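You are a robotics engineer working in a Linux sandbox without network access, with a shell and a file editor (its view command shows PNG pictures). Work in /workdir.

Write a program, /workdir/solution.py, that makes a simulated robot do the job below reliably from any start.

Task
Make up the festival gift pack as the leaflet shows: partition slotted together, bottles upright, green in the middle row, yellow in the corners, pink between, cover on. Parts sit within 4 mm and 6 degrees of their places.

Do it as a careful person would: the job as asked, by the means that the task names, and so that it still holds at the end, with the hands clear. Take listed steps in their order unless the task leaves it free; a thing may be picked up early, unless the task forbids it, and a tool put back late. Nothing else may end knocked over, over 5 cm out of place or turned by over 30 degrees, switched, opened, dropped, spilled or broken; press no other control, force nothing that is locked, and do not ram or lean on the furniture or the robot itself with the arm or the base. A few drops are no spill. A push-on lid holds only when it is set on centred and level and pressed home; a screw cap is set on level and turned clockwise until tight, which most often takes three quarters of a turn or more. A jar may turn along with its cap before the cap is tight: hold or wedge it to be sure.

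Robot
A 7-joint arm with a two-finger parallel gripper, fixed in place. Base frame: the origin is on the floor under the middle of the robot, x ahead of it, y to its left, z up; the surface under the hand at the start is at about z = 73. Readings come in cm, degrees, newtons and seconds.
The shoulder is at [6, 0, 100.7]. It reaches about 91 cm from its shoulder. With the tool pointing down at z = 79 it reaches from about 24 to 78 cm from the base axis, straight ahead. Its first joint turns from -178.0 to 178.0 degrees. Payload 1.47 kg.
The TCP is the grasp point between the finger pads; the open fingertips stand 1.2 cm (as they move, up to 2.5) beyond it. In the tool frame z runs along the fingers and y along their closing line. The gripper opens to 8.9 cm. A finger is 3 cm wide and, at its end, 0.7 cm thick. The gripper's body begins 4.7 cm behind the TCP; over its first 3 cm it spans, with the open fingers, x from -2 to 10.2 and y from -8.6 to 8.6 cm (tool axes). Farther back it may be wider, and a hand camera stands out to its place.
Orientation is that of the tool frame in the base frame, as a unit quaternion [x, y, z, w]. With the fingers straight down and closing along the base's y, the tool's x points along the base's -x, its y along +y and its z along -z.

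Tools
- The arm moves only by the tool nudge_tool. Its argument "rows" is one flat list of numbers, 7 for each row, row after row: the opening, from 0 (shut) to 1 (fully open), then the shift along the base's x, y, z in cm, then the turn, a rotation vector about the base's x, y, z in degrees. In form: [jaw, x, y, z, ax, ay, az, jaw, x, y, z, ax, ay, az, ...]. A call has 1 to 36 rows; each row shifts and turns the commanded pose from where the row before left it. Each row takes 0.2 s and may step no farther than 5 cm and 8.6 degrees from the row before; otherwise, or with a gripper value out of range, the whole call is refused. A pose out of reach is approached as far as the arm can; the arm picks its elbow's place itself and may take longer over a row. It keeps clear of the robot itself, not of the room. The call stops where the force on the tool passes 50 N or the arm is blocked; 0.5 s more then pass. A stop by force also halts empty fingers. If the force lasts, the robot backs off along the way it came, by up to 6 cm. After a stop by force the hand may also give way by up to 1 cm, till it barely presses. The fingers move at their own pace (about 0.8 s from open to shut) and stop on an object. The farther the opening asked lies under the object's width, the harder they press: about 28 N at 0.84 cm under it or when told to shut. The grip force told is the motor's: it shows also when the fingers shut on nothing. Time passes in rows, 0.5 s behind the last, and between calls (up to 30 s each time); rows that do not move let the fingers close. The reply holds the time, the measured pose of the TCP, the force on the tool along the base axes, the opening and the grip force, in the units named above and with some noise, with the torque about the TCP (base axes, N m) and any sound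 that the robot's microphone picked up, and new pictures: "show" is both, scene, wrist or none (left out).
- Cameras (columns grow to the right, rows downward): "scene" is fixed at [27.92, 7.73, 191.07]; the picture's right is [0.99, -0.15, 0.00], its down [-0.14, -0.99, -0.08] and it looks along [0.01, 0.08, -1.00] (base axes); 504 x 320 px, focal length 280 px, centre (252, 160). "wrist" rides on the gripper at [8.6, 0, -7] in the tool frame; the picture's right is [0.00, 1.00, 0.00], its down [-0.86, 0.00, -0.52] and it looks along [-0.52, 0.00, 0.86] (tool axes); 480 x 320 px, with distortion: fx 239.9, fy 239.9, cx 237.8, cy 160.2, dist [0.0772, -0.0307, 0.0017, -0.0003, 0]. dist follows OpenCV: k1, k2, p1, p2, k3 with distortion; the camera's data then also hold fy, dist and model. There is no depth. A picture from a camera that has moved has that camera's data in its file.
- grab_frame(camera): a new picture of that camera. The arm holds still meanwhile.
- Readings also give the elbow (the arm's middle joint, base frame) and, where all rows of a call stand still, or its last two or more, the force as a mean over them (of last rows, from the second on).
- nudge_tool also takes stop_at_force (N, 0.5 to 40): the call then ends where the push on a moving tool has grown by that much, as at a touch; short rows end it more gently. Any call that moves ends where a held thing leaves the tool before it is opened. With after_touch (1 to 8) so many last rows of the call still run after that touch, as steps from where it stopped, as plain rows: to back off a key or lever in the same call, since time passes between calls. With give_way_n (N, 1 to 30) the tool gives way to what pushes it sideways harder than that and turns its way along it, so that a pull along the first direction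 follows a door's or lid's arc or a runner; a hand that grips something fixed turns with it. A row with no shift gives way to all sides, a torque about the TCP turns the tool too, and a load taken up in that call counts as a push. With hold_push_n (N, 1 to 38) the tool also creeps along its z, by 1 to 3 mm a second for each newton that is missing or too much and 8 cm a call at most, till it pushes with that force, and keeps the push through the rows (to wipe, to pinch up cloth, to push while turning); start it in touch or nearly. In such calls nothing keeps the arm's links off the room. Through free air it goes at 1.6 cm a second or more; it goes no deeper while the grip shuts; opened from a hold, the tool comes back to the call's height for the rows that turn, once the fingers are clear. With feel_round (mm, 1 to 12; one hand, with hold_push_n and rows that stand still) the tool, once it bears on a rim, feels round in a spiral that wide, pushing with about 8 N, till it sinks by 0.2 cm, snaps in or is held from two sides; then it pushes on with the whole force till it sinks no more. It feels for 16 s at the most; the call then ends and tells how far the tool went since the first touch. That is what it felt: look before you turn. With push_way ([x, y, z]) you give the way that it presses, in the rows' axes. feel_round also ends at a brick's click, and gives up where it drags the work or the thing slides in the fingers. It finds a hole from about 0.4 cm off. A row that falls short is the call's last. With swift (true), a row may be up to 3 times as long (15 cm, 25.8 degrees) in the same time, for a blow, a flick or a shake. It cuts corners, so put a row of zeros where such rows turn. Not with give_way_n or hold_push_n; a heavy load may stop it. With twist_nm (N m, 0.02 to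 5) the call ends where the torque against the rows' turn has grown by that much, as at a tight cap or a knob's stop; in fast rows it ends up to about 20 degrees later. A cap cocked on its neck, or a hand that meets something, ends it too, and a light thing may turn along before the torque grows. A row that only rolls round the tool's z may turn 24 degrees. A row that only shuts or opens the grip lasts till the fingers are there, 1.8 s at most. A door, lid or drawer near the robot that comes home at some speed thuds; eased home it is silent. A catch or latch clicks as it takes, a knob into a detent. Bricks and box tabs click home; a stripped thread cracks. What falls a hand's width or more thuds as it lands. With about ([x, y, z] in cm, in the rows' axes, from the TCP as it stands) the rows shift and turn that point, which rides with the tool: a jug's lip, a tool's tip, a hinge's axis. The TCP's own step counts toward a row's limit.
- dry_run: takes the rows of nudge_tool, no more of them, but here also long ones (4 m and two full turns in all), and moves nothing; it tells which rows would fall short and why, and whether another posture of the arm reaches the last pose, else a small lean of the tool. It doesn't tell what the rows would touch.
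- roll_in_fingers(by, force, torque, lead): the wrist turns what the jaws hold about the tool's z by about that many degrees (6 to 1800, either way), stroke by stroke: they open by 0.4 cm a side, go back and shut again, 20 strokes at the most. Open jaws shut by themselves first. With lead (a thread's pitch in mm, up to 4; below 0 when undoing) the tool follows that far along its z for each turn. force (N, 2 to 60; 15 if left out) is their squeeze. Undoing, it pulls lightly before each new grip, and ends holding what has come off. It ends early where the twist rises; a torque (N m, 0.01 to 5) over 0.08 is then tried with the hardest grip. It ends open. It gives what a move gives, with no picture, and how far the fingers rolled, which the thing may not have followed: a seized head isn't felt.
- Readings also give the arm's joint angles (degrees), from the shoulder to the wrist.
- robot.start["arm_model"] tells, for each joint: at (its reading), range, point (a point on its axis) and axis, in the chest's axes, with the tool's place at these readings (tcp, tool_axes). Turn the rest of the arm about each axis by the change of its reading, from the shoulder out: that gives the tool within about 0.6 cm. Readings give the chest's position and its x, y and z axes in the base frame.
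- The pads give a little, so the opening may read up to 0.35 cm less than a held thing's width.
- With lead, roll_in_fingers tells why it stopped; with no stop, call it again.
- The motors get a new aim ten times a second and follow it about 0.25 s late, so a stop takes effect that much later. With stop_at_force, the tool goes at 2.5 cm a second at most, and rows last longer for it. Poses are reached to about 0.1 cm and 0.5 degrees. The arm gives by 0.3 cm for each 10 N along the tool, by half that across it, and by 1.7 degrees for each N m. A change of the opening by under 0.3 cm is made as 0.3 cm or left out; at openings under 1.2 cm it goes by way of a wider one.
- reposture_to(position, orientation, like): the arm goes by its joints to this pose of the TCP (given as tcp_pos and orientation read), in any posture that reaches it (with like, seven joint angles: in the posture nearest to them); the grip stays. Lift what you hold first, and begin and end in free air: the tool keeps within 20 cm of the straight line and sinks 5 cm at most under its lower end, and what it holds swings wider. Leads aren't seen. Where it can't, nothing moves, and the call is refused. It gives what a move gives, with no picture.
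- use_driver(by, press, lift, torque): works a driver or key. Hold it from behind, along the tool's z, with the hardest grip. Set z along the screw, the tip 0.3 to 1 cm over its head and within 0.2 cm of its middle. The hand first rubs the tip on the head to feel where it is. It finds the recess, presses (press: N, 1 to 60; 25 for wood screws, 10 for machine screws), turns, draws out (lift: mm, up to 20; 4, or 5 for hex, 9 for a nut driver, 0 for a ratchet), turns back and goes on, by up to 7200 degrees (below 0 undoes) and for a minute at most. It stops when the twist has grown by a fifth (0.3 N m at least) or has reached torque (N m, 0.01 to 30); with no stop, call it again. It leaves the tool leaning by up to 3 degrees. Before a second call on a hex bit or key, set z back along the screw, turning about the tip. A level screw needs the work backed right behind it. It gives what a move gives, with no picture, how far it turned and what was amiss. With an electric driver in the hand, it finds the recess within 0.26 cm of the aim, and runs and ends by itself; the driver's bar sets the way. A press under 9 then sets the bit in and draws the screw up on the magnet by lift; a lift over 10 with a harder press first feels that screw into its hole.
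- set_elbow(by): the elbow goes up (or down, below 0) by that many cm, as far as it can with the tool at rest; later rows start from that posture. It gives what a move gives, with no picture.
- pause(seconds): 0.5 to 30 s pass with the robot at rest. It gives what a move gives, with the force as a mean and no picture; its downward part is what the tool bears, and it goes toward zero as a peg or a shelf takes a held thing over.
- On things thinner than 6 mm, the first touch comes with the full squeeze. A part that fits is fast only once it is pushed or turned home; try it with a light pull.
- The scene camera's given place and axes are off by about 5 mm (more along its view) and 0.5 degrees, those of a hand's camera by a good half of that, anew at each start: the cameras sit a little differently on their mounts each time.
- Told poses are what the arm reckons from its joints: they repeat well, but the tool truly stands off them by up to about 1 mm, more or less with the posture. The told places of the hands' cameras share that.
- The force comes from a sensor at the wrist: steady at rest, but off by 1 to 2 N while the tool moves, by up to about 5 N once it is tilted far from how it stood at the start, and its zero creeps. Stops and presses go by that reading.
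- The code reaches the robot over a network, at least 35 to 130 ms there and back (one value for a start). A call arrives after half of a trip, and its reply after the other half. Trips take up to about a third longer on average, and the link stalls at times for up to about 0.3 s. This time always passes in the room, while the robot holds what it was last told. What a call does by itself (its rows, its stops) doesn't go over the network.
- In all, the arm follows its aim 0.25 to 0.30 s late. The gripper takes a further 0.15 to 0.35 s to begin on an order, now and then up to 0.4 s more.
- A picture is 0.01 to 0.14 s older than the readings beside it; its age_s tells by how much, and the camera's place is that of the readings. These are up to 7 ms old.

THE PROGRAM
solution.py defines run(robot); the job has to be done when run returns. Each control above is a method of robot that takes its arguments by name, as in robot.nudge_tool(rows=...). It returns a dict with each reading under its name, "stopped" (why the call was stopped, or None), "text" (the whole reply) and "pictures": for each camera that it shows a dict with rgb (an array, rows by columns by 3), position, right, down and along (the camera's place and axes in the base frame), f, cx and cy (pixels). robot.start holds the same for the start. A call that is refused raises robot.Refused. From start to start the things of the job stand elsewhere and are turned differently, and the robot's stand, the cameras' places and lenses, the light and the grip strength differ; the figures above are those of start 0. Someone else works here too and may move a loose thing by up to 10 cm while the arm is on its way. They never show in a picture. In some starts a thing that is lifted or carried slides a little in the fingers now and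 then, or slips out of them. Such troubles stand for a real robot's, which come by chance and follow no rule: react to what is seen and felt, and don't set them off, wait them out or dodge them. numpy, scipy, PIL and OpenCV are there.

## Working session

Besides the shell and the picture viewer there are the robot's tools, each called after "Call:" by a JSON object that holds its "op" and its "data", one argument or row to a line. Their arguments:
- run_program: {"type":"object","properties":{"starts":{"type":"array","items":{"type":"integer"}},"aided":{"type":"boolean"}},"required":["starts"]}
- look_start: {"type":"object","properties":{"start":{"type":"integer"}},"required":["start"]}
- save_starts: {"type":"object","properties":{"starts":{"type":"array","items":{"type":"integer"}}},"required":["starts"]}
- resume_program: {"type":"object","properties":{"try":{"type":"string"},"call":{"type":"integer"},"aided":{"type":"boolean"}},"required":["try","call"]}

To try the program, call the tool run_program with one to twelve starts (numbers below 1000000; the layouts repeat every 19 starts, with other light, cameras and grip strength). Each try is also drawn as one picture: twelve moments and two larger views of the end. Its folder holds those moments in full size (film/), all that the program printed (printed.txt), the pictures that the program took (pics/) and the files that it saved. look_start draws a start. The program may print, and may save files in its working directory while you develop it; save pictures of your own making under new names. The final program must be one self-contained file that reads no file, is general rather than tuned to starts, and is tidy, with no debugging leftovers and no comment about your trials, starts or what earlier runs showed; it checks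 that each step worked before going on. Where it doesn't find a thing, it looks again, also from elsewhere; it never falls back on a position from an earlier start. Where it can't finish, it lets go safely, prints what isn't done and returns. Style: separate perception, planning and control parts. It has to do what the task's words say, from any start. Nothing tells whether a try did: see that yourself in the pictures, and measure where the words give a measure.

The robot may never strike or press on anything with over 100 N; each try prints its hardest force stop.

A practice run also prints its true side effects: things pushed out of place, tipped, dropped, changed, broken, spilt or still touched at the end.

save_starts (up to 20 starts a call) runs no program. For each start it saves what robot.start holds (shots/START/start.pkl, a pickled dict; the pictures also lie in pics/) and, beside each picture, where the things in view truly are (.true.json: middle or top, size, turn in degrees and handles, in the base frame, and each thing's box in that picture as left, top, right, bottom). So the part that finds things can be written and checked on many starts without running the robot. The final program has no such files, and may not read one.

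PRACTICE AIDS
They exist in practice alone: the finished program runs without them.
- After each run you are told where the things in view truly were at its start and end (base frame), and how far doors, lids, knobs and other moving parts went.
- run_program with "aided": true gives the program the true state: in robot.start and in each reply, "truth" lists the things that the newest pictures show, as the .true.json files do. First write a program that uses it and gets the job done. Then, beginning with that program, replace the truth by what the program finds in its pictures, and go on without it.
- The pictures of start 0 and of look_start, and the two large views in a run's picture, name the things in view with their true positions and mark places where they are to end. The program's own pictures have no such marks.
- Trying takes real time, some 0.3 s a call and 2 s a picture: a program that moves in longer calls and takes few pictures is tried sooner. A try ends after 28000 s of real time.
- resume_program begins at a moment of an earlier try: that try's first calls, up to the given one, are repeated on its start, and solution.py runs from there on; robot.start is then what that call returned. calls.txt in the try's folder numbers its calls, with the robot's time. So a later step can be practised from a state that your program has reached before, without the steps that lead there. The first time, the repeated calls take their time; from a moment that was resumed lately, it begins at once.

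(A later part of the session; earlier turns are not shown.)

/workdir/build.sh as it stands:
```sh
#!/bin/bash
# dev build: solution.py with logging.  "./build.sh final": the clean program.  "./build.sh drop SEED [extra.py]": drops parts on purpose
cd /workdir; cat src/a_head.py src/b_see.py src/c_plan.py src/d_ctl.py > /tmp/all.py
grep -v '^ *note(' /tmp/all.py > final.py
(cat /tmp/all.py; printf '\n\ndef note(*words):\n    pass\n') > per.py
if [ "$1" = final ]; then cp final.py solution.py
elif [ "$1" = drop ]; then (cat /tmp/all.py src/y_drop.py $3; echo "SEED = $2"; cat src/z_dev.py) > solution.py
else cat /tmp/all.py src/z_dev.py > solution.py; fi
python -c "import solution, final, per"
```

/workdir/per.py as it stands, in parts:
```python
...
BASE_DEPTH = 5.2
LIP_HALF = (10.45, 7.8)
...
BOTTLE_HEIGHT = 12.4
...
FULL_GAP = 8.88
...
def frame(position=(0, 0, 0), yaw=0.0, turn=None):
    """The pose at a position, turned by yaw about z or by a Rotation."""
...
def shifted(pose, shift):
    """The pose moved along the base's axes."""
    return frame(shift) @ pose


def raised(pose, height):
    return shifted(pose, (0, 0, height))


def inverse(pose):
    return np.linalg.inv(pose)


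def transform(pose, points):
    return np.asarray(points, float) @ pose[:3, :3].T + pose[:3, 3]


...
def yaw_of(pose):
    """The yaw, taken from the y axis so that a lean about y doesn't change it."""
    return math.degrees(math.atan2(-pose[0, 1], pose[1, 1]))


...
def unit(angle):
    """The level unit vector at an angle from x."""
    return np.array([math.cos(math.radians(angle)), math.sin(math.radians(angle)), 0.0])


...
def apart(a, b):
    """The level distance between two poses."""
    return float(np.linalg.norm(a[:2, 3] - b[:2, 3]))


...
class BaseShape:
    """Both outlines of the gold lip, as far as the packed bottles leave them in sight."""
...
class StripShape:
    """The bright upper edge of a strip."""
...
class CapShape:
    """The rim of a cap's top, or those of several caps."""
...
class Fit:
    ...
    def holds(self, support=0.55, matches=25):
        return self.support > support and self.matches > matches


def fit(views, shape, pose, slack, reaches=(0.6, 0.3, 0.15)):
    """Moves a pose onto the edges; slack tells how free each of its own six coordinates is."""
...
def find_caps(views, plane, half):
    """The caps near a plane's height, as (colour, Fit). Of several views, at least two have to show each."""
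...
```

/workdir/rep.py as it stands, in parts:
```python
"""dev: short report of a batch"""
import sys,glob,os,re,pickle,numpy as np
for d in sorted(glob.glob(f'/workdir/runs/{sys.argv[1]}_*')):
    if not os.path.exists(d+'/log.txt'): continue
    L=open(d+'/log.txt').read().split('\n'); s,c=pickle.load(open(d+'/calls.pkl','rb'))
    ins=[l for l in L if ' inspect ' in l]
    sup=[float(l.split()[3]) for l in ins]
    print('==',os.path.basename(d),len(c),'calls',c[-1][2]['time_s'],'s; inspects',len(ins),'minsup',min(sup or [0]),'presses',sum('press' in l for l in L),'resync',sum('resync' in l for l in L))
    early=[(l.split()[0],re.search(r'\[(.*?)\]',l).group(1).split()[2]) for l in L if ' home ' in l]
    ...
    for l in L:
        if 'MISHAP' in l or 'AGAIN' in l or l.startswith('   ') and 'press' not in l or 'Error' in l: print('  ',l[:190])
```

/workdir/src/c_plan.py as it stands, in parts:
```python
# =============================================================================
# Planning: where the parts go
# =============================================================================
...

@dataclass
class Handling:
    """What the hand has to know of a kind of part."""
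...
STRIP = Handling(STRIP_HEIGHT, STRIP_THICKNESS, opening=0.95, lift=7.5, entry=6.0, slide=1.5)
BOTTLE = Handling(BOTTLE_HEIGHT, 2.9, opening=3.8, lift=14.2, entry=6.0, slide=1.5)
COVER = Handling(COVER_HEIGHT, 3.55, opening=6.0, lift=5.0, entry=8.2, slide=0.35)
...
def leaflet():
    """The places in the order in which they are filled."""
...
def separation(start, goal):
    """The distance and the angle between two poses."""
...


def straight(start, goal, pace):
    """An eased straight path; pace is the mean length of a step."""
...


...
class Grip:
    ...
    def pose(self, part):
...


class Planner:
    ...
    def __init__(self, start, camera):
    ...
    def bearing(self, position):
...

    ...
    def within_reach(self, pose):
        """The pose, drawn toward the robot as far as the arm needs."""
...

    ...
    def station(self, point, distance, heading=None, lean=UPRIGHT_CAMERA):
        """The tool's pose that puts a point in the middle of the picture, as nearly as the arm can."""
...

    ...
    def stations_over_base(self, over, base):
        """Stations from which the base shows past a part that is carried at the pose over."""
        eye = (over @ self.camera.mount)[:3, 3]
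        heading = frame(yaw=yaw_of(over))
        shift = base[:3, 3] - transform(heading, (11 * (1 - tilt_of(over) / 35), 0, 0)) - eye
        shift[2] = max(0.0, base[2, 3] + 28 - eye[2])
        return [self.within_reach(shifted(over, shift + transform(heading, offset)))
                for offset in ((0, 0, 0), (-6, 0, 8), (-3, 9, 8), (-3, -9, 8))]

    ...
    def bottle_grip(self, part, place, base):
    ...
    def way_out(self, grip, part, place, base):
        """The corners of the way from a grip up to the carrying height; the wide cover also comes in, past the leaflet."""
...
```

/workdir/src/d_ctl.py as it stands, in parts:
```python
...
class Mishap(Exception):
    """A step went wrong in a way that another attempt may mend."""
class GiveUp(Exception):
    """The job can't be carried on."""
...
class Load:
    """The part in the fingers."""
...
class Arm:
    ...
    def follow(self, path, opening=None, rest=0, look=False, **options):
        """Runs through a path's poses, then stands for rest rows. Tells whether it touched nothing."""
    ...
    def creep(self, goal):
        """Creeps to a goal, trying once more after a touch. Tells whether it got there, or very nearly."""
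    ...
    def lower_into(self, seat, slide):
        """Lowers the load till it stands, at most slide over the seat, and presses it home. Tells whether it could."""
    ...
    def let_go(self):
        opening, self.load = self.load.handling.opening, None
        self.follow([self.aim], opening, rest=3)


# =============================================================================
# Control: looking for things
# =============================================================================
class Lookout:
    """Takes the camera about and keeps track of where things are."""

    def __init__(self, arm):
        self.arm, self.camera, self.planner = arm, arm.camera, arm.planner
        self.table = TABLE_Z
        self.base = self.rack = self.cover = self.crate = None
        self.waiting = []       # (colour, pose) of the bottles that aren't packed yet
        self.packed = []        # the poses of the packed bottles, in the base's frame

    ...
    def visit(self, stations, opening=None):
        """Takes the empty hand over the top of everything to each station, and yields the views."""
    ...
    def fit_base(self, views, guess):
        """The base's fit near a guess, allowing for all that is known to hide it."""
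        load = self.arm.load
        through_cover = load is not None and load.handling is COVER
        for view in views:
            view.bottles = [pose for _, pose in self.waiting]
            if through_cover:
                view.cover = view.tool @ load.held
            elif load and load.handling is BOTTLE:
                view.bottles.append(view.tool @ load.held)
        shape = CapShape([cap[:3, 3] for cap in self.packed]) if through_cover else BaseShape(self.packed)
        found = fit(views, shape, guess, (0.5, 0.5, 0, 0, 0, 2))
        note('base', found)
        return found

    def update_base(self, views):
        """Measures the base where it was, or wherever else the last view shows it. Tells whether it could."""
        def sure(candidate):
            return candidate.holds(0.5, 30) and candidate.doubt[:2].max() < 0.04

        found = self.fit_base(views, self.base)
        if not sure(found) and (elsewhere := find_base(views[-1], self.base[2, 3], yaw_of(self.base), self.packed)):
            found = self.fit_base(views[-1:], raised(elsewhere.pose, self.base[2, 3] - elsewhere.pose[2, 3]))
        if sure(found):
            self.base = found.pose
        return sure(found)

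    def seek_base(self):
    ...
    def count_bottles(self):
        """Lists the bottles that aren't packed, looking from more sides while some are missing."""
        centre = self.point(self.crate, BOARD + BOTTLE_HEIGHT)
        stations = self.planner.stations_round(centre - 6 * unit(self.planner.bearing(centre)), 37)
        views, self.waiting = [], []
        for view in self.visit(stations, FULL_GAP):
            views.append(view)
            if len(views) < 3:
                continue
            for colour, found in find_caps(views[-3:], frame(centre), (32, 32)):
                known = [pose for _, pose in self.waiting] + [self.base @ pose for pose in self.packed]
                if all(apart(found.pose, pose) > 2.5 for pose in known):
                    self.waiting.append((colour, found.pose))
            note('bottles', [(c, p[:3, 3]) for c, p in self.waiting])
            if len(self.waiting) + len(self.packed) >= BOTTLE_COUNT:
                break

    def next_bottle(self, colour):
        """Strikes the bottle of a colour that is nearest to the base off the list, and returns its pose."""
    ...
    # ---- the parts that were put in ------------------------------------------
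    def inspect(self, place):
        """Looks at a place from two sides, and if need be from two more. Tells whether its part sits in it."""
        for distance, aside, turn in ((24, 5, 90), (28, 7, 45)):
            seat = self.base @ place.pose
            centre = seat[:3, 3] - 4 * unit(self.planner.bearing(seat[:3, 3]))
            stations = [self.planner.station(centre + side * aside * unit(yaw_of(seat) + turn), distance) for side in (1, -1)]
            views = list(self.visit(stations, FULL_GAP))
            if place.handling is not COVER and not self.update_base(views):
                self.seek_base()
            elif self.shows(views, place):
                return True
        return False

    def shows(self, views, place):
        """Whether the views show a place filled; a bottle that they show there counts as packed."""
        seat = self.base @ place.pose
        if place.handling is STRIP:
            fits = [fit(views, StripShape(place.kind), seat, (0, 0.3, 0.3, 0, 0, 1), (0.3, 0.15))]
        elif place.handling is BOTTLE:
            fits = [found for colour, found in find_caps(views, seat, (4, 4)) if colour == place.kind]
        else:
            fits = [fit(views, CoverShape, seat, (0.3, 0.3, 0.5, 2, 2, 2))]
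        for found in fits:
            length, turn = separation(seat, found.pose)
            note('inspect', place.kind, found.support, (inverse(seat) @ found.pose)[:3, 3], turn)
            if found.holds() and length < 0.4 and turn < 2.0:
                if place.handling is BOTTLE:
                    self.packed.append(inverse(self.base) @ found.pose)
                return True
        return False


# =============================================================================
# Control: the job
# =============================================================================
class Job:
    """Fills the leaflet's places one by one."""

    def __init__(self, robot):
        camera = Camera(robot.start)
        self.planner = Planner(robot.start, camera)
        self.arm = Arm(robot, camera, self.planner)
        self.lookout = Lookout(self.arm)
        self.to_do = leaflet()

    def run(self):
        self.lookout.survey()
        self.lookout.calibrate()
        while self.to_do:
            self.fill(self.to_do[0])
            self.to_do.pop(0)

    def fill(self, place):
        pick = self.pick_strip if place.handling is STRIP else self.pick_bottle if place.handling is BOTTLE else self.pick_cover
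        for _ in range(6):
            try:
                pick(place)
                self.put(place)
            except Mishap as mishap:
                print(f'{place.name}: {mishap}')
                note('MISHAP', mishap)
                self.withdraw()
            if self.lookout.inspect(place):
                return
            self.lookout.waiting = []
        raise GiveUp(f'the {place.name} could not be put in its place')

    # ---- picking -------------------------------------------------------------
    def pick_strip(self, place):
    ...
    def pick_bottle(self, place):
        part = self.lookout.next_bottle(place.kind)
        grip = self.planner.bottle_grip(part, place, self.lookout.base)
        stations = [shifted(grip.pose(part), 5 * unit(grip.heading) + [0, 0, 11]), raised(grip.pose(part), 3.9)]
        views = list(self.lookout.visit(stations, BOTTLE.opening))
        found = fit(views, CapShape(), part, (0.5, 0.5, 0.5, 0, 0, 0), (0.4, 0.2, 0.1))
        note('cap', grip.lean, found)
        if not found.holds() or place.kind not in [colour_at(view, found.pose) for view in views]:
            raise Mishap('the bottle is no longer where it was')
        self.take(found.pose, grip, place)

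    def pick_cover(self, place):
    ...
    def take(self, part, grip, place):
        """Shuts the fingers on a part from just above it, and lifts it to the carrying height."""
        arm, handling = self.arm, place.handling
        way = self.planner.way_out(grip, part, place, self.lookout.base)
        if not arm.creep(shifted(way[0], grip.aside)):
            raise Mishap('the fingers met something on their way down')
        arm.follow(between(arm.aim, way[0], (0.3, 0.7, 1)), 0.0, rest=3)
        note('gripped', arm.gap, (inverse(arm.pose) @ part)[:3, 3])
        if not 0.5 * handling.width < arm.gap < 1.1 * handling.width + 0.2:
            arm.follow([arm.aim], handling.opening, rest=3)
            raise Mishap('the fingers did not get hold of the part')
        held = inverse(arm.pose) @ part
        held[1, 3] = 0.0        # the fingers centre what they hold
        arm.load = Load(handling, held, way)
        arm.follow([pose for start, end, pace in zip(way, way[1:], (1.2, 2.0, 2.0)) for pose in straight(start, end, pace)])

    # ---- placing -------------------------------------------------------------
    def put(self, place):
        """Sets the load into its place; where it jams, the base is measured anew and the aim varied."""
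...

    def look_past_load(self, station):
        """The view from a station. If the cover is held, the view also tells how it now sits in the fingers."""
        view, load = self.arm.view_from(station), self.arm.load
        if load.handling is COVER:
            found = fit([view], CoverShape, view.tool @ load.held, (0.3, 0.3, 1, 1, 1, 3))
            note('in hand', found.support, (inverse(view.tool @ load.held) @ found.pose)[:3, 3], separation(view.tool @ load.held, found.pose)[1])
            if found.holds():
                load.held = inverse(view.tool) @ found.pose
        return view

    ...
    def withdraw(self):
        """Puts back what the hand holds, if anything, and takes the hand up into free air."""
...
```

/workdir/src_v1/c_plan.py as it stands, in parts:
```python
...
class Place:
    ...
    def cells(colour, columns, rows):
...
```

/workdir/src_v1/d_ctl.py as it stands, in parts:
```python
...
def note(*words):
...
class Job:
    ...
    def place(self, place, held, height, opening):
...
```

```bash
cd /workdir && cp -r src src_v1 && python - <<'E'
import re
def sub(path, old, new):
    s=open(path).read(); assert s.count(old)==1,(old,s.count(old)); open(path,'w').write(s.replace(old,new))
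C='src/c_plan.py'; D='src/d_ctl.py'
sub(C,'''@dataclass
class Place:''','''@dataclass(eq=False)
class Place:''')
sub(C,'''        return [self.within_reach(shifted(over, shift + transform(heading, offset)))
                for offset in ((0, 0, 0), (-6, 0, 8), (-3, 9, 8), (-3, -9, 8))]''','''        return [over] + [self.within_reach(shifted(over, shift + transform(heading, offset)))
                         for offset in ((0, 0, 0), (-6, 0, 8), (-3, 9, 8), (-3, -9, 8))]''')
sub(D,'''        opening, self.load = self.load.handling.opening, None
        self.follow([self.aim], opening, rest=3)
''','''        opening, self.load = self.load.handling.opening, None
        try:
            self.follow([self.aim], opening, rest=3)
        except Mishap:          # a stop halts the fingers too
            self.follow([self.aim], opening, rest=3)
''')
sub(D,'''    def __init__(self, arm):
        self.arm, self.camera, self.planner = arm, arm.camera, arm.planner
''','''    def __init__(self, arm, places):
        self.arm, self.camera, self.planner = arm, arm.camera, arm.planner
        self.cells = [place for place in places if place.handling is BOTTLE]
''')
sub(D,'''        self.packed = []        # the poses of the packed bottles, in the base's frame''','''        self.packed = {}        # for each cell that holds its bottle, the bottle's pose in the base's frame''')
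sub(D,'''        shape = CapShape([cap[:3, 3] for cap in self.packed]) if through_cover else BaseShape(self.packed)''','''        caps = self.packed.values()
        shape = CapShape([cap[:3, 3] for cap in caps]) if through_cover else BaseShape(caps)''')
sub(D,'''yaw_of(self.base), self.packed)):''','''yaw_of(self.base), self.packed.values())):''')
sub(D,'''[self.base @ pose for pose in self.packed]''','''[self.base @ pose for pose in self.packed.values()]''')
s=open(D).read(); a=s.index("    def inspect(self, place):"); b=s.index("# =============================================================================\n# Control: the job")
s=s[:a]+'''    def inspect(self, place):
        """Looks at the pack from two sides, and if need be from two more. Tells whether a place holds its part."""
        for distance, aside, turn in ((24, 5, 90), (28, 7, 45)):
            seat = self.base @ place.pose
            centre = np.r_[self.base[:2, 3], seat[2, 3]] - 4 * unit(self.planner.bearing(self.base[:3, 3]))
            stations = [self.planner.station(centre + side * aside * unit(yaw_of(seat) + turn), distance) for side in (1, -1)]
            views = list(self.visit(stations, FULL_GAP))
            if place.handling is not COVER and not self.update_base(views):
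                self.seek_base()
            elif place in self.review_cells(views) if place.handling is BOTTLE else self.shows(views, place):
                return True
        return False

    def review_cells(self, views):
        """Measures the bottles that the views show in cells of their colour, and returns those cells."""
        caps = find_caps(views, self.base @ frame((0, 0, BOTTLE_HEIGHT - BASE_DEPTH)), np.add(LIP_HALF, 1))
        seen = {cell: inverse(self.base) @ found.pose for colour, found in caps for cell in self.cells
                if colour == cell.kind and separation(self.base @ cell.pose, found.pose)[0] < 0.8}
        note('cells', len(seen), len(self.packed), [(self.cells.index(c), (p - c.pose)[:3, 3]) for c, p in seen.items()])
        self.packed.update(seen)
        return seen

    def off_centre(self):
        """The cells whose bottles stand too far from their middles."""
        return [cell for cell, pose in self.packed.items() if apart(pose, cell.pose) > 0.25]

    def shows(self, views, place):
        """Whether the views show a strip or the cover in its place."""
        seat = self.base @ place.pose
        if place.handling is STRIP:
            found = fit(views, StripShape(place.kind), seat, (0, 0.3, 0.3, 0, 0, 1), (0.3, 0.15))
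        else:
            found = fit(views, CoverShape, seat, (0.3, 0.3, 0.5, 2, 2, 2))
        length, turn = separation(seat, found.pose)
        note('inspect', place.kind, found.support, (inverse(seat) @ found.pose)[:3, 3], turn)
        return found.holds() and length < 0.4 and turn < 2.0


'''+s[b:]
open(D,'w').write(s)
sub(D,'''        self.lookout = Lookout(self.arm)
        self.to_do = leaflet()
''','''        self.to_do = leaflet()
        self.lookout = Lookout(self.arm, self.to_do)
''')
sub(D,'''            self.fill(self.to_do[0])
            self.to_do.pop(0)
''','''            if self.to_do[0] not in self.lookout.packed:
                self.fill(self.to_do[0])
                self.tidy()
            self.to_do.pop(0)
''')
sub(D,'''            try:
                pick(place)
                self.put(place)
            except Mishap as mishap:
                print(f'{place.name}: {mishap}')
                note('MISHAP', mishap)
                self.withdraw()
            if self.lookout.inspect(place):
                return
            self.lookout.waiting = []
        raise GiveUp(f'the {place.name} could not be put in its place')
''','''            with self.attempt(place):
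                pick(place)
                self.put(place)
            if self.lookout.inspect(place):
                return
            self.lookout.waiting = []
        raise GiveUp(f'the {place.name} could not be put in its place')

    def tidy(self):
        """Centres the bottles that have shifted in their cells."""
        for _ in range(2):
            for cell in self.lookout.off_centre():
                with self.attempt(cell):
                    self.centre_bottle(cell)
                self.lookout.inspect(cell)

    @contextlib.contextmanager
    def attempt(self, place):
        try:
            yield
        except Mishap as mishap:
            print(f'{place.name}: {mishap}')
            note('MISHAP', mishap)
            self.withdraw()
''')
sub(D,'''        part = self.lookout.next_bottle(place.kind)
        grip = self.planner.bottle_grip(part, place, self.lookout.base)
''','''        self.take(*self.approach_bottle(self.lookout.next_bottle(place.kind), place), place)

    def approach_bottle(self, part, place):
        """Brings the open fingers over a bottle's cap. Returns its exact pose and the grip for it."""
        grip = self.planner.bottle_grip(part, place, self.lookout.base)
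''')
sub(D,'''            raise Mishap('the bottle is no longer where it was')
        self.take(found.pose, grip, place)
''','''            raise Mishap('the bottle is no longer where it was')
        return found.pose, grip
''')
sub(D,'''        """Shuts the fingers on a part from just above it, and lifts it to the carrying height."""
        arm, handling = self.arm, place.handling
        way = self.planner.way_out(grip, part, place, self.lookout.base)
        if not arm.creep(shifted(way[0], grip.aside)):''','''        """Grasps a part and lifts it to the carrying height."""
        way = self.planner.way_out(grip, part, place, self.lookout.base)
        self.grasp(part, grip, place.handling, way)
        self.arm.follow([pose for start, end, pace in zip(way, way[1:], (1.2, 2.0, 2.0)) for pose in straight(start, end, pace)])

    def grasp(self, part, grip, handling, way):
        """Shuts the fingers on a part from just above it."""
        arm = self.arm
        if not arm.creep(shifted(way[0], grip.aside)):''')
sub(D,'''        arm.load = Load(handling, held, way)
        arm.follow([pose for start, end, pace in zip(way, way[1:], (1.2, 2.0, 2.0)) for pose in straight(start, end, pace)])
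''','''        arm.load = Load(handling, held, way)
''')
sub(D,'''    def look_past_load(self, station):''','''    def centre_bottle(self, cell):
        """Lifts a packed bottle a little and sets it down in the middle of its cell."""
        arm = self.arm
        part, grip = self.approach_bottle(self.lookout.base @ self.lookout.packed[cell], cell)
        start = grip.pose(part)
        self.grasp(part, grip, BOTTLE, [start] + [raised(start, 0.8)] * 3)
        seat = shifted(start, (self.lookout.base @ cell.pose)[:3, 3] - transform(arm.pose, arm.load.held[:3, 3]))
        note('CENTRE', (seat - start)[:3, 3])
        arm.follow(straight(arm.aim, raised(start, 0.8), 0.4) + straight(raised(start, 0.8), raised(seat, 0.8), 0.2))
        if not arm.lower_into(seat, BOTTLE.slide):
            raise Mishap('the bottle does not settle in its cell')
        arm.let_go()

    def look_past_load(self, station):''')
E
./build.sh; python - <<'E'
import re
s=open('/workdir/rep.py').read()
s=s.replace("'MISHAP' in l or","'MISHAP' in l or 'CENTRE' in l or")
open('/workdir/rep.py','w').write(s)
E
```

```text
(no output)
```

Call:
{"op": "run_program", "data": {
  "starts": [20,21,22,23,24,25],
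  "aided": true
}}

```text
start 20: the program ran to its end; ended at 788 s after 304 calls; force stops 0; side effects: none; picture: runs/018_start20/film.png
truly, at the start (base frame, cm): gift pack base middle [30.6, 48.5, 76.0], turned -130.0 degrees; gift pack cover middle [13.9, 79.0, 79.5], turned -44.0 degrees; long partition strip middle [4.9, 69.5, 76.8], turned -44.0 degrees; long partition strip middle [6.5, 71.2, 76.8], turned -44.0 degrees; short partition strip middle [0.1, 64.5, 76.8], turned -44.0 degrees; short partition strip middle [1.7, 66.2, 76.8], turned -44.0 degrees; short partition strip middle [3.3, 67.9, 76.8], turned -44.0 degrees; mango sherbet bottle middle [45.9, 14.9, 80.0], turned 66.0 degrees; rose sherbet bottle middle [52.5, 8.5, 80.0], turned -124.0 degrees; rose sherbet bottle middle [56.8, 13.4, 80.0], turned 39.0 degrees; mango sherbet bottle middle [51.8, 19.7, 80.0], turned 48.0 degrees; khus sherbet bottle middle [40.9, 21.2, 80.0], turned 12.0 degrees; khus sherbet bottle middle [46.8, 25.9, 80.0], turned 57.0 degrees; khus sherbet bottle middle [52.8, 30.6, 80.0], turned 39.0 degrees; khus sherbet bottle middle [58.7, 35.4, 80.0], turned 21.0 degrees; mango sherbet bottle middle [57.8, 24.4, 80.0], turned 30.0 degrees
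truly, at the end (base frame, cm): gift pack base middle [30.6, 48.5, 76.0], turned -130.0 degrees; gift pack cover middle [30.5, 48.4, 83.7], turned -130.0 degrees; long partition strip middle [32.6, 46.7, 76.8], turned -130.0 degrees; short partition strip middle [34.0, 52.5, 76.8], turned -40.0 degrees; short partition strip middle [27.1, 44.4, 76.8], turned -40.0 degrees; mango sherbet bottle middle [29.5, 38.8, 80.0], turned 104.0 degrees; rose sherbet bottle middle [32.9, 43.0, 80.0], turned -77.0 degrees; rose sherbet bottle middle [24.8, 49.9, 80.0], turned 94.0 degrees; mango sherbet bottle middle [21.4, 45.8, 80.0], turned 96.0 degrees; khus sherbet bottle middle [25.4, 42.3, 80.0], turned 46.0 degrees; khus sherbet bottle middle [28.8, 46.4, 80.0], turned 89.0 degrees; khus sherbet bottle middle [32.3, 50.5, 80.0], turned 68.0 degrees; khus sherbet bottle middle [35.7, 54.6, 80.0], turned 48.0 degrees; mango sherbet bottle middle [31.6, 57.9, 80.0], turned 71.0 degrees; rose sherbet bottle middle [28.3, 53.9, 80.0], turned 71.0 degrees; rose sherbet bottle middle [36.3, 47.1, 80.0], turned 60.0 degrees
The gift pack is made up.

start 21: the program ran to its end; ended at 1216 s after 505 calls; force stops 4, the hardest at 60 N; side effects: none; picture: runs/018_start21/film.png
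truly, at the start (base frame, cm): gift pack base middle [45.7, -1.2, 76.0], turned -86.0 degrees; gift pack cover middle [53.4, 32.1, 79.5], turned -89.0 degrees; long partition strip middle [40.3, 32.0, 76.8], turned -89.0 degrees; long partition strip middle [42.6, 32.0, 76.8], turned -89.0 degrees; short partition strip middle [33.4, 31.9, 76.8], turned -89.0 degrees; short partition strip middle [35.7, 31.9, 76.8], turned -89.0 degrees; short partition strip middle [38.0, 31.9, 76.8], turned -89.0 degrees; mango sherbet bottle middle [33.8, -33.6, 80.0], turned 39.0 degrees; rose sherbet bottle middle [33.9, -43.0, 80.0], turned -175.0 degrees; rose sherbet bottle middle [42.9, -39.9, 80.0], turned 12.0 degrees; mango sherbet bottle middle [41.3, -32.1, 80.0], turned 21.0 degrees; khus sherbet bottle middle [32.2, -25.8, 80.0], turned -15.0 degrees; khus sherbet bottle middle [39.6, -24.2, 80.0], turned 30.0 degrees; khus sherbet bottle middle [47.1, -22.7, 80.0], turned 12.0 degrees; khus sherbet bottle middle [54.5, -21.1, 80.0], turned -6.0 degrees; mango sherbet bottle middle [48.7, -30.5, 80.0], turned 3.0 degrees
truly, at the end (base frame, cm): gift pack base middle [45.8, -1.2, 76.0], turned -86.0 degrees; gift pack cover middle [45.7, -1.2, 83.7], turned -86.0 degrees; long partition strip middle [43.1, -1.4, 76.8], turned 94.0 degrees; short partition strip middle [46.1, -6.6, 76.8], turned -175.0 degrees; short partition strip middle [45.4, 4.1, 76.8], turned -176.0 degrees; mango sherbet bottle middle [41.1, -9.6, 80.0], turned 66.0 degrees; rose sherbet bottle middle [40.7, -4.3, 80.0], turned -125.0 degrees; rose sherbet bottle middle [51.2, -3.5, 80.0], turned 56.0 degrees; mango sherbet bottle middle [39.8, 6.2, 80.0], turned 72.0 degrees; khus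 sherbet bottle middle [46.4, -9.2, 80.0], turned 17.0 degrees; khus sherbet bottle middle [45.2, 6.7, 80.0], turned 74.0 degrees; khus sherbet bottle middle [45.6, 1.4, 80.0], turned 44.0 degrees; khus sherbet bottle middle [46.0, -3.8, 80.0], turned 11.0 degrees; mango sherbet bottle middle [50.4, 7.1, 80.0], turned 48.0 degrees; rose sherbet bottle middle [40.2, 1.0, 80.0], turned -148.0 degrees; rose sherbet bottle middle [50.8, 1.8, 80.0], turned 77.0 degrees
pink bottle: the bottle is no longer where it was
pink bottle: the bottle is no longer where it was
pink bottle: the bottle is no longer where it was
yellow bottle: the arm was stopped: stopped in row 11: the force on the tool passed its limit at 59 N (the readings are from after the stop); the commanded pose is now the measured one
yellow bottle: the arm was stopped: stopped in row 11: the force on the tool passed its limit at 60 N (the readings are from after the stop); the commanded pose is now the measured one
yellow bottle: the arm was stopped: stopped in row 11: the force on the tool passed its limit at 60 N (the readings are from after the stop); the commanded pose is now the measured one
yellow bottle: the arm was stopped: stopped in row 11: the force on the tool passed its limit at 58 N (the readings are from after the stop); the commanded pose is now the measured one
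yellow bottle: the bottle is no longer where it was
The gift pack is made up.

start 22: the program ran to its end; ended at 762 s after 304 calls; force stops 0; side effects: none; picture: runs/018_start22/film.png
truly, at the start (base frame, cm): gift pack base middle [32.9, 51.5, 76.0], turned 107.0 degrees; gift pack cover middle [14.8, 80.3, 79.5], turned -39.0 degrees; long partition strip middle [6.6, 70.1, 76.8], turned -39.0 degrees; long partition strip middle [8.0, 71.9, 76.8], turned -39.0 degrees; short partition strip middle [2.3, 64.7, 76.8], turned -39.0 degrees; short partition strip middle [3.7, 66.5, 76.8], turned -39.0 degrees; short partition strip middle [5.2, 68.3, 76.8], turned -39.0 degrees; mango sherbet bottle middle [44.6, 20.2, 80.0], turned 20.0 degrees; rose sherbet bottle middle [50.6, 13.6, 80.0], turned 57.0 degrees; rose sherbet bottle middle [56.5, 18.4, 80.0], turned 39.0 degrees; mango sherbet bottle middle [51.4, 24.6, 80.0], turned 48.0 degrees; khus sherbet bottle middle [40.4, 26.0, 80.0], turned 12.0 degrees; khus sherbet bottle middle [46.3, 30.8, 80.0], turned 57.0 degrees; khus sherbet bottle middle [52.2, 35.6, 80.0], turned 39.0 degrees; khus sherbet bottle middle [56.5, 40.9, 80.0], turned -122.0 degrees; mango sherbet bottle middle [57.1, 31.4, 80.0], turned -140.0 degrees
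truly, at the end (base frame, cm): gift pack base middle [32.9, 51.5, 76.0], turned 107.0 degrees; gift pack cover middle [32.9, 51.5, 83.7], turned -73.0 degrees; long partition strip middle [30.4, 50.7, 76.8], turned -73.0 degrees; short partition strip middle [34.5, 46.4, 76.8], turned -163.0 degrees; short partition strip middle [31.3, 56.5, 76.8], turned -163.0 degrees; mango sherbet bottle middle [25.5, 57.4, 80.0], turned 64.0 degrees; rose sherbet bottle middle [27.2, 52.3, 80.0], turned 110.0 degrees; rose sherbet bottle middle [37.2, 55.5, 80.0], turned 81.0 degrees; mango sherbet bottle middle [40.4, 45.4, 80.0], turned 73.0 degrees; khus sherbet bottle middle [35.2, 43.8, 80.0], turned 31.0 degrees; khus sherbet bottle middle [32.2, 54.0, 80.0], turned 85.0 degrees; khus sherbet bottle middle [33.6, 48.9, 80.0], turned 62.0 degrees; khus sherbet bottle middle [30.6, 59.0, 80.0], turned -93.0 degrees; mango sherbet bottle middle [35.7, 60.6, 80.0], turned -107.0 degrees; rose sherbet bottle middle [38.7, 50.4, 80.0], turned 56.0 degrees; rose sherbet bottle middle [28.6, 47.3, 80.0], turned 106.0 degrees
The gift pack is made up.

start 23: the program ran to its end; ended at 803 s after 315 calls; force stops 0; side effects: none; picture: runs/018_start23/film.png
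truly, at the start (base frame, cm): gift pack base middle [30.3, 38.8, 76.0], turned -145.0 degrees; gift pack cover middle [18.5, 64.2, 79.5], turned -47.0 degrees; long partition strip middle [8.8, 55.4, 76.8], turned -47.0 degrees; long partition strip middle [10.5, 56.9, 76.8], turned -47.0 degrees; short partition strip middle [3.8, 50.7, 76.8], turned -47.0 degrees; short partition strip middle [5.4, 52.2, 76.8], turned -47.0 degrees; short partition strip middle [7.1, 53.8, 76.8], turned -47.0 degrees; mango sherbet bottle middle [53.8, -0.3, 80.0], turned 82.0 degrees; rose sherbet bottle middle [60.3, -4.9, 80.0], turned 73.0 degrees; rose sherbet bottle middle [64.7, 1.4, 80.0], turned 55.0 degrees; mango sherbet bottle middle [58.1, 5.9, 80.0], turned 64.0 degrees; khus sherbet bottle middle [47.2, 4.2, 80.0], turned 28.0 degrees; khus sherbet bottle middle [51.5, 10.5, 80.0], turned 73.0 degrees; khus sherbet bottle middle [55.8, 16.7, 80.0], turned 55.0 degrees; khus sherbet bottle middle [60.2, 23.0, 80.0], turned 37.0 degrees; mango sherbet bottle middle [62.4, 12.2, 80.0], turned 46.0 degrees
truly, at the end (base frame, cm): gift pack base middle [30.3, 38.8, 76.0], turned -145.0 degrees; gift pack cover middle [17.6, 65.1, 79.5], turned -48.0 degrees; long partition strip middle [28.8, 41.0, 76.8], turned -145.0 degrees; long partition strip middle [31.8, 36.6, 76.8], turned -145.0 degrees; short partition strip middle [30.3, 38.8, 76.8], turned -55.0 degrees; short partition strip middle [34.7, 41.9, 76.8], turned -55.0 degrees; short partition strip middle [26.0, 35.7, 76.8], turned -55.0 degrees; mango sherbet bottle middle [34.4, 47.9, 92.4], turned 140.0 degrees; rose sherbet bottle middle [35.5, 36.1, 80.0], turned 129.0 degrees; rose sherbet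 bottle middle [31.1, 33.0, 80.0], turned 106.0 degrees; mango sherbet bottle middle [29.3, 52.1, 79.2], turned -156.0 degrees; khus sherbet bottle middle [36.7, 43.5, 80.0], turned 78.0 degrees; khus sherbet bottle middle [23.7, 34.2, 80.0], turned 122.0 degrees; khus sherbet bottle middle [28.0, 37.2, 80.0], turned 96.0 degrees; khus sherbet bottle middle [32.5, 40.4, 80.0], turned 72.0 degrees; mango sherbet bottle middle [20.7, 38.5, 80.0], turned 104.0 degrees
yellow bottle: the arm fell short of its aim
While putting a part back: the arm fell short of its aim
yellow bottle: the arm fell short of its aim
While putting a part back: the arm fell short of its aim
Stopped: no upright yellow bottle could be found.
Not put in place: yellow bottle, yellow bottle, yellow bottle, cover

start 24: the program ran to its end; ended at 899 s after 360 calls; force stops 0; side effects: none; picture: runs/018_start24/film.png
truly, at the start (base frame, cm): gift pack base middle [43.1, 45.7, 76.0], turned -143.0 degrees; gift pack cover middle [23.2, 69.7, 79.5], turned -44.0 degrees; long partition strip middle [14.1, 60.4, 76.8], turned -44.0 degrees; long partition strip middle [15.7, 62.0, 76.8], turned -44.0 degrees; short partition strip middle [9.2, 55.5, 76.8], turned -44.0 degrees; short partition strip middle [10.9, 57.1, 76.8], turned -44.0 degrees; short partition strip middle [12.5, 58.7, 76.8], turned -44.0 degrees; mango sherbet bottle middle [53.0, 16.7, 80.0], turned 76.0 degrees; rose sherbet bottle middle [58.4, 9.9, 80.0], turned 126.0 degrees; rose sherbet bottle middle [64.0, 17.1, 80.0], turned 49.0 degrees; mango sherbet bottle middle [58.0, 22.4, 80.0], turned 58.0 degrees; khus sherbet bottle middle [47.0, 22.0, 80.0], turned 22.0 degrees; khus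 sherbet bottle middle [52.0, 27.7, 80.0], turned 67.0 degrees; khus sherbet bottle middle [57.0, 33.4, 80.0], turned 49.0 degrees; khus sherbet bottle middle [62.0, 39.1, 80.0], turned 31.0 degrees; mango sherbet bottle middle [63.0, 28.1, 80.0], turned 40.0 degrees
truly, at the end (base frame, cm): gift pack base middle [43.1, 45.7, 76.0], turned -143.0 degrees; gift pack cover middle [43.0, 45.6, 83.7], turned -143.0 degrees; long partition strip middle [41.6, 47.8, 76.8], turned -144.0 degrees; long partition strip middle [44.7, 43.5, 76.8], turned -144.0 degrees; short partition strip middle [43.1, 45.7, 76.8], turned -54.0 degrees; short partition strip middle [47.5, 48.8, 76.8], turned -53.0 degrees; short partition strip middle [38.9, 42.5, 76.8], turned -54.0 degrees; mango sherbet bottle middle [52.5, 46.2, 80.0], turned 105.0 degrees; rose sherbet bottle middle [48.4, 42.9, 80.0], turned 163.0 degrees; rose sherbet bottle middle [42.2, 51.4, 80.0], turned 87.0 degrees; mango sherbet bottle middle [46.3, 54.6, 80.0], turned 88.0 degrees; khus sherbet bottle middle [49.4, 50.4, 80.0], turned 43.0 degrees; khus sherbet bottle middle [45.3, 47.2, 80.0], turned 86.0 degrees; khus sherbet bottle middle [40.9, 44.0, 80.0], turned 67.0 degrees; khus sherbet bottle middle [36.6, 40.9, 80.0], turned 46.0 degrees; mango sherbet bottle middle [33.5, 45.1, 80.0], turned 73.0 degrees
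green bottle: the part slipped out of the fingers
pink bottle: the part slipped out of the fingers
pink bottle: the part slipped out of the fingers
The gift pack is made up.

start 25: the program ran to its end; ended at 797 s after 316 calls; force stops 0; side effects: none; picture: runs/018_start25/film.png
truly, at the start (base frame, cm): gift pack base middle [33.3, 37.3, 76.0], turned 41.0 degrees; gift pack cover middle [15.6, 65.8, 79.5], turned -45.0 degrees; long partition strip middle [6.3, 56.6, 76.8], turned -45.0 degrees; long partition strip middle [7.9, 58.2, 76.8], turned -45.0 degrees; short partition strip middle [1.4, 51.7, 76.8], turned -45.0 degrees; short partition strip middle [3.0, 53.3, 76.8], turned -45.0 degrees; short partition strip middle [4.7, 55.0, 76.8], turned -45.0 degrees; mango sherbet bottle middle [47.6, 6.8, 80.0], turned 74.0 degrees; rose sherbet bottle middle [53.9, -0.4, 80.0], turned 155.0 degrees; rose sherbet bottle middle [58.6, 7.0, 80.0], turned 47.0 degrees; mango sherbet bottle middle [52.7, 12.4, 80.0], turned 56.0 degrees; khus sherbet bottle middle [41.7, 12.2, 80.0], turned 20.0 degrees; khus sherbet bottle middle [46.8, 17.8, 80.0], turned 65.0 degrees; khus sherbet bottle middle [51.9, 23.4, 80.0], turned 47.0 degrees; khus sherbet bottle middle [57.1, 29.0, 80.0], turned 29.0 degrees; mango sherbet bottle middle [57.8, 18.0, 80.0], turned 38.0 degrees
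truly, at the end (base frame, cm): gift pack base middle [33.3, 37.3, 76.0], turned 41.0 degrees; gift pack cover middle [33.3, 37.3, 83.7], turned -139.0 degrees; long partition strip middle [35.1, 35.3, 76.8], turned -139.0 degrees; short partition strip middle [33.4, 37.4, 76.8], turned -49.0 degrees; short partition strip middle [37.4, 40.9, 76.8], turned -49.0 degrees; short partition strip middle [29.4, 33.9, 76.8], turned -49.0 degrees; mango sherbet bottle middle [42.7, 38.6, 80.0], turned 110.0 degrees; rose sherbet bottle middle [38.8, 35.0, 80.0], turned -158.0 degrees; rose sherbet bottle middle [31.8, 43.1, 80.0], turned 100.0 degrees; mango sherbet bottle middle [35.8, 46.6, 80.0], turned 100.0 degrees; khus sherbet bottle middle [39.3, 42.5, 80.0], turned 53.0 degrees; khus sherbet bottle middle [35.3, 39.1, 80.0], turned 95.0 degrees; khus sherbet bottle middle [31.3, 35.6, 80.0], turned 76.0 degrees; khus sherbet bottle middle [27.2, 32.2, 80.0], turned 55.0 degrees; mango sherbet bottle middle [23.6, 36.0, 80.0], turned 83.0 degrees; rose sherbet bottle middle [27.8, 39.5, 80.0], turned 79.0 degrees
The gift pack is made up.
```

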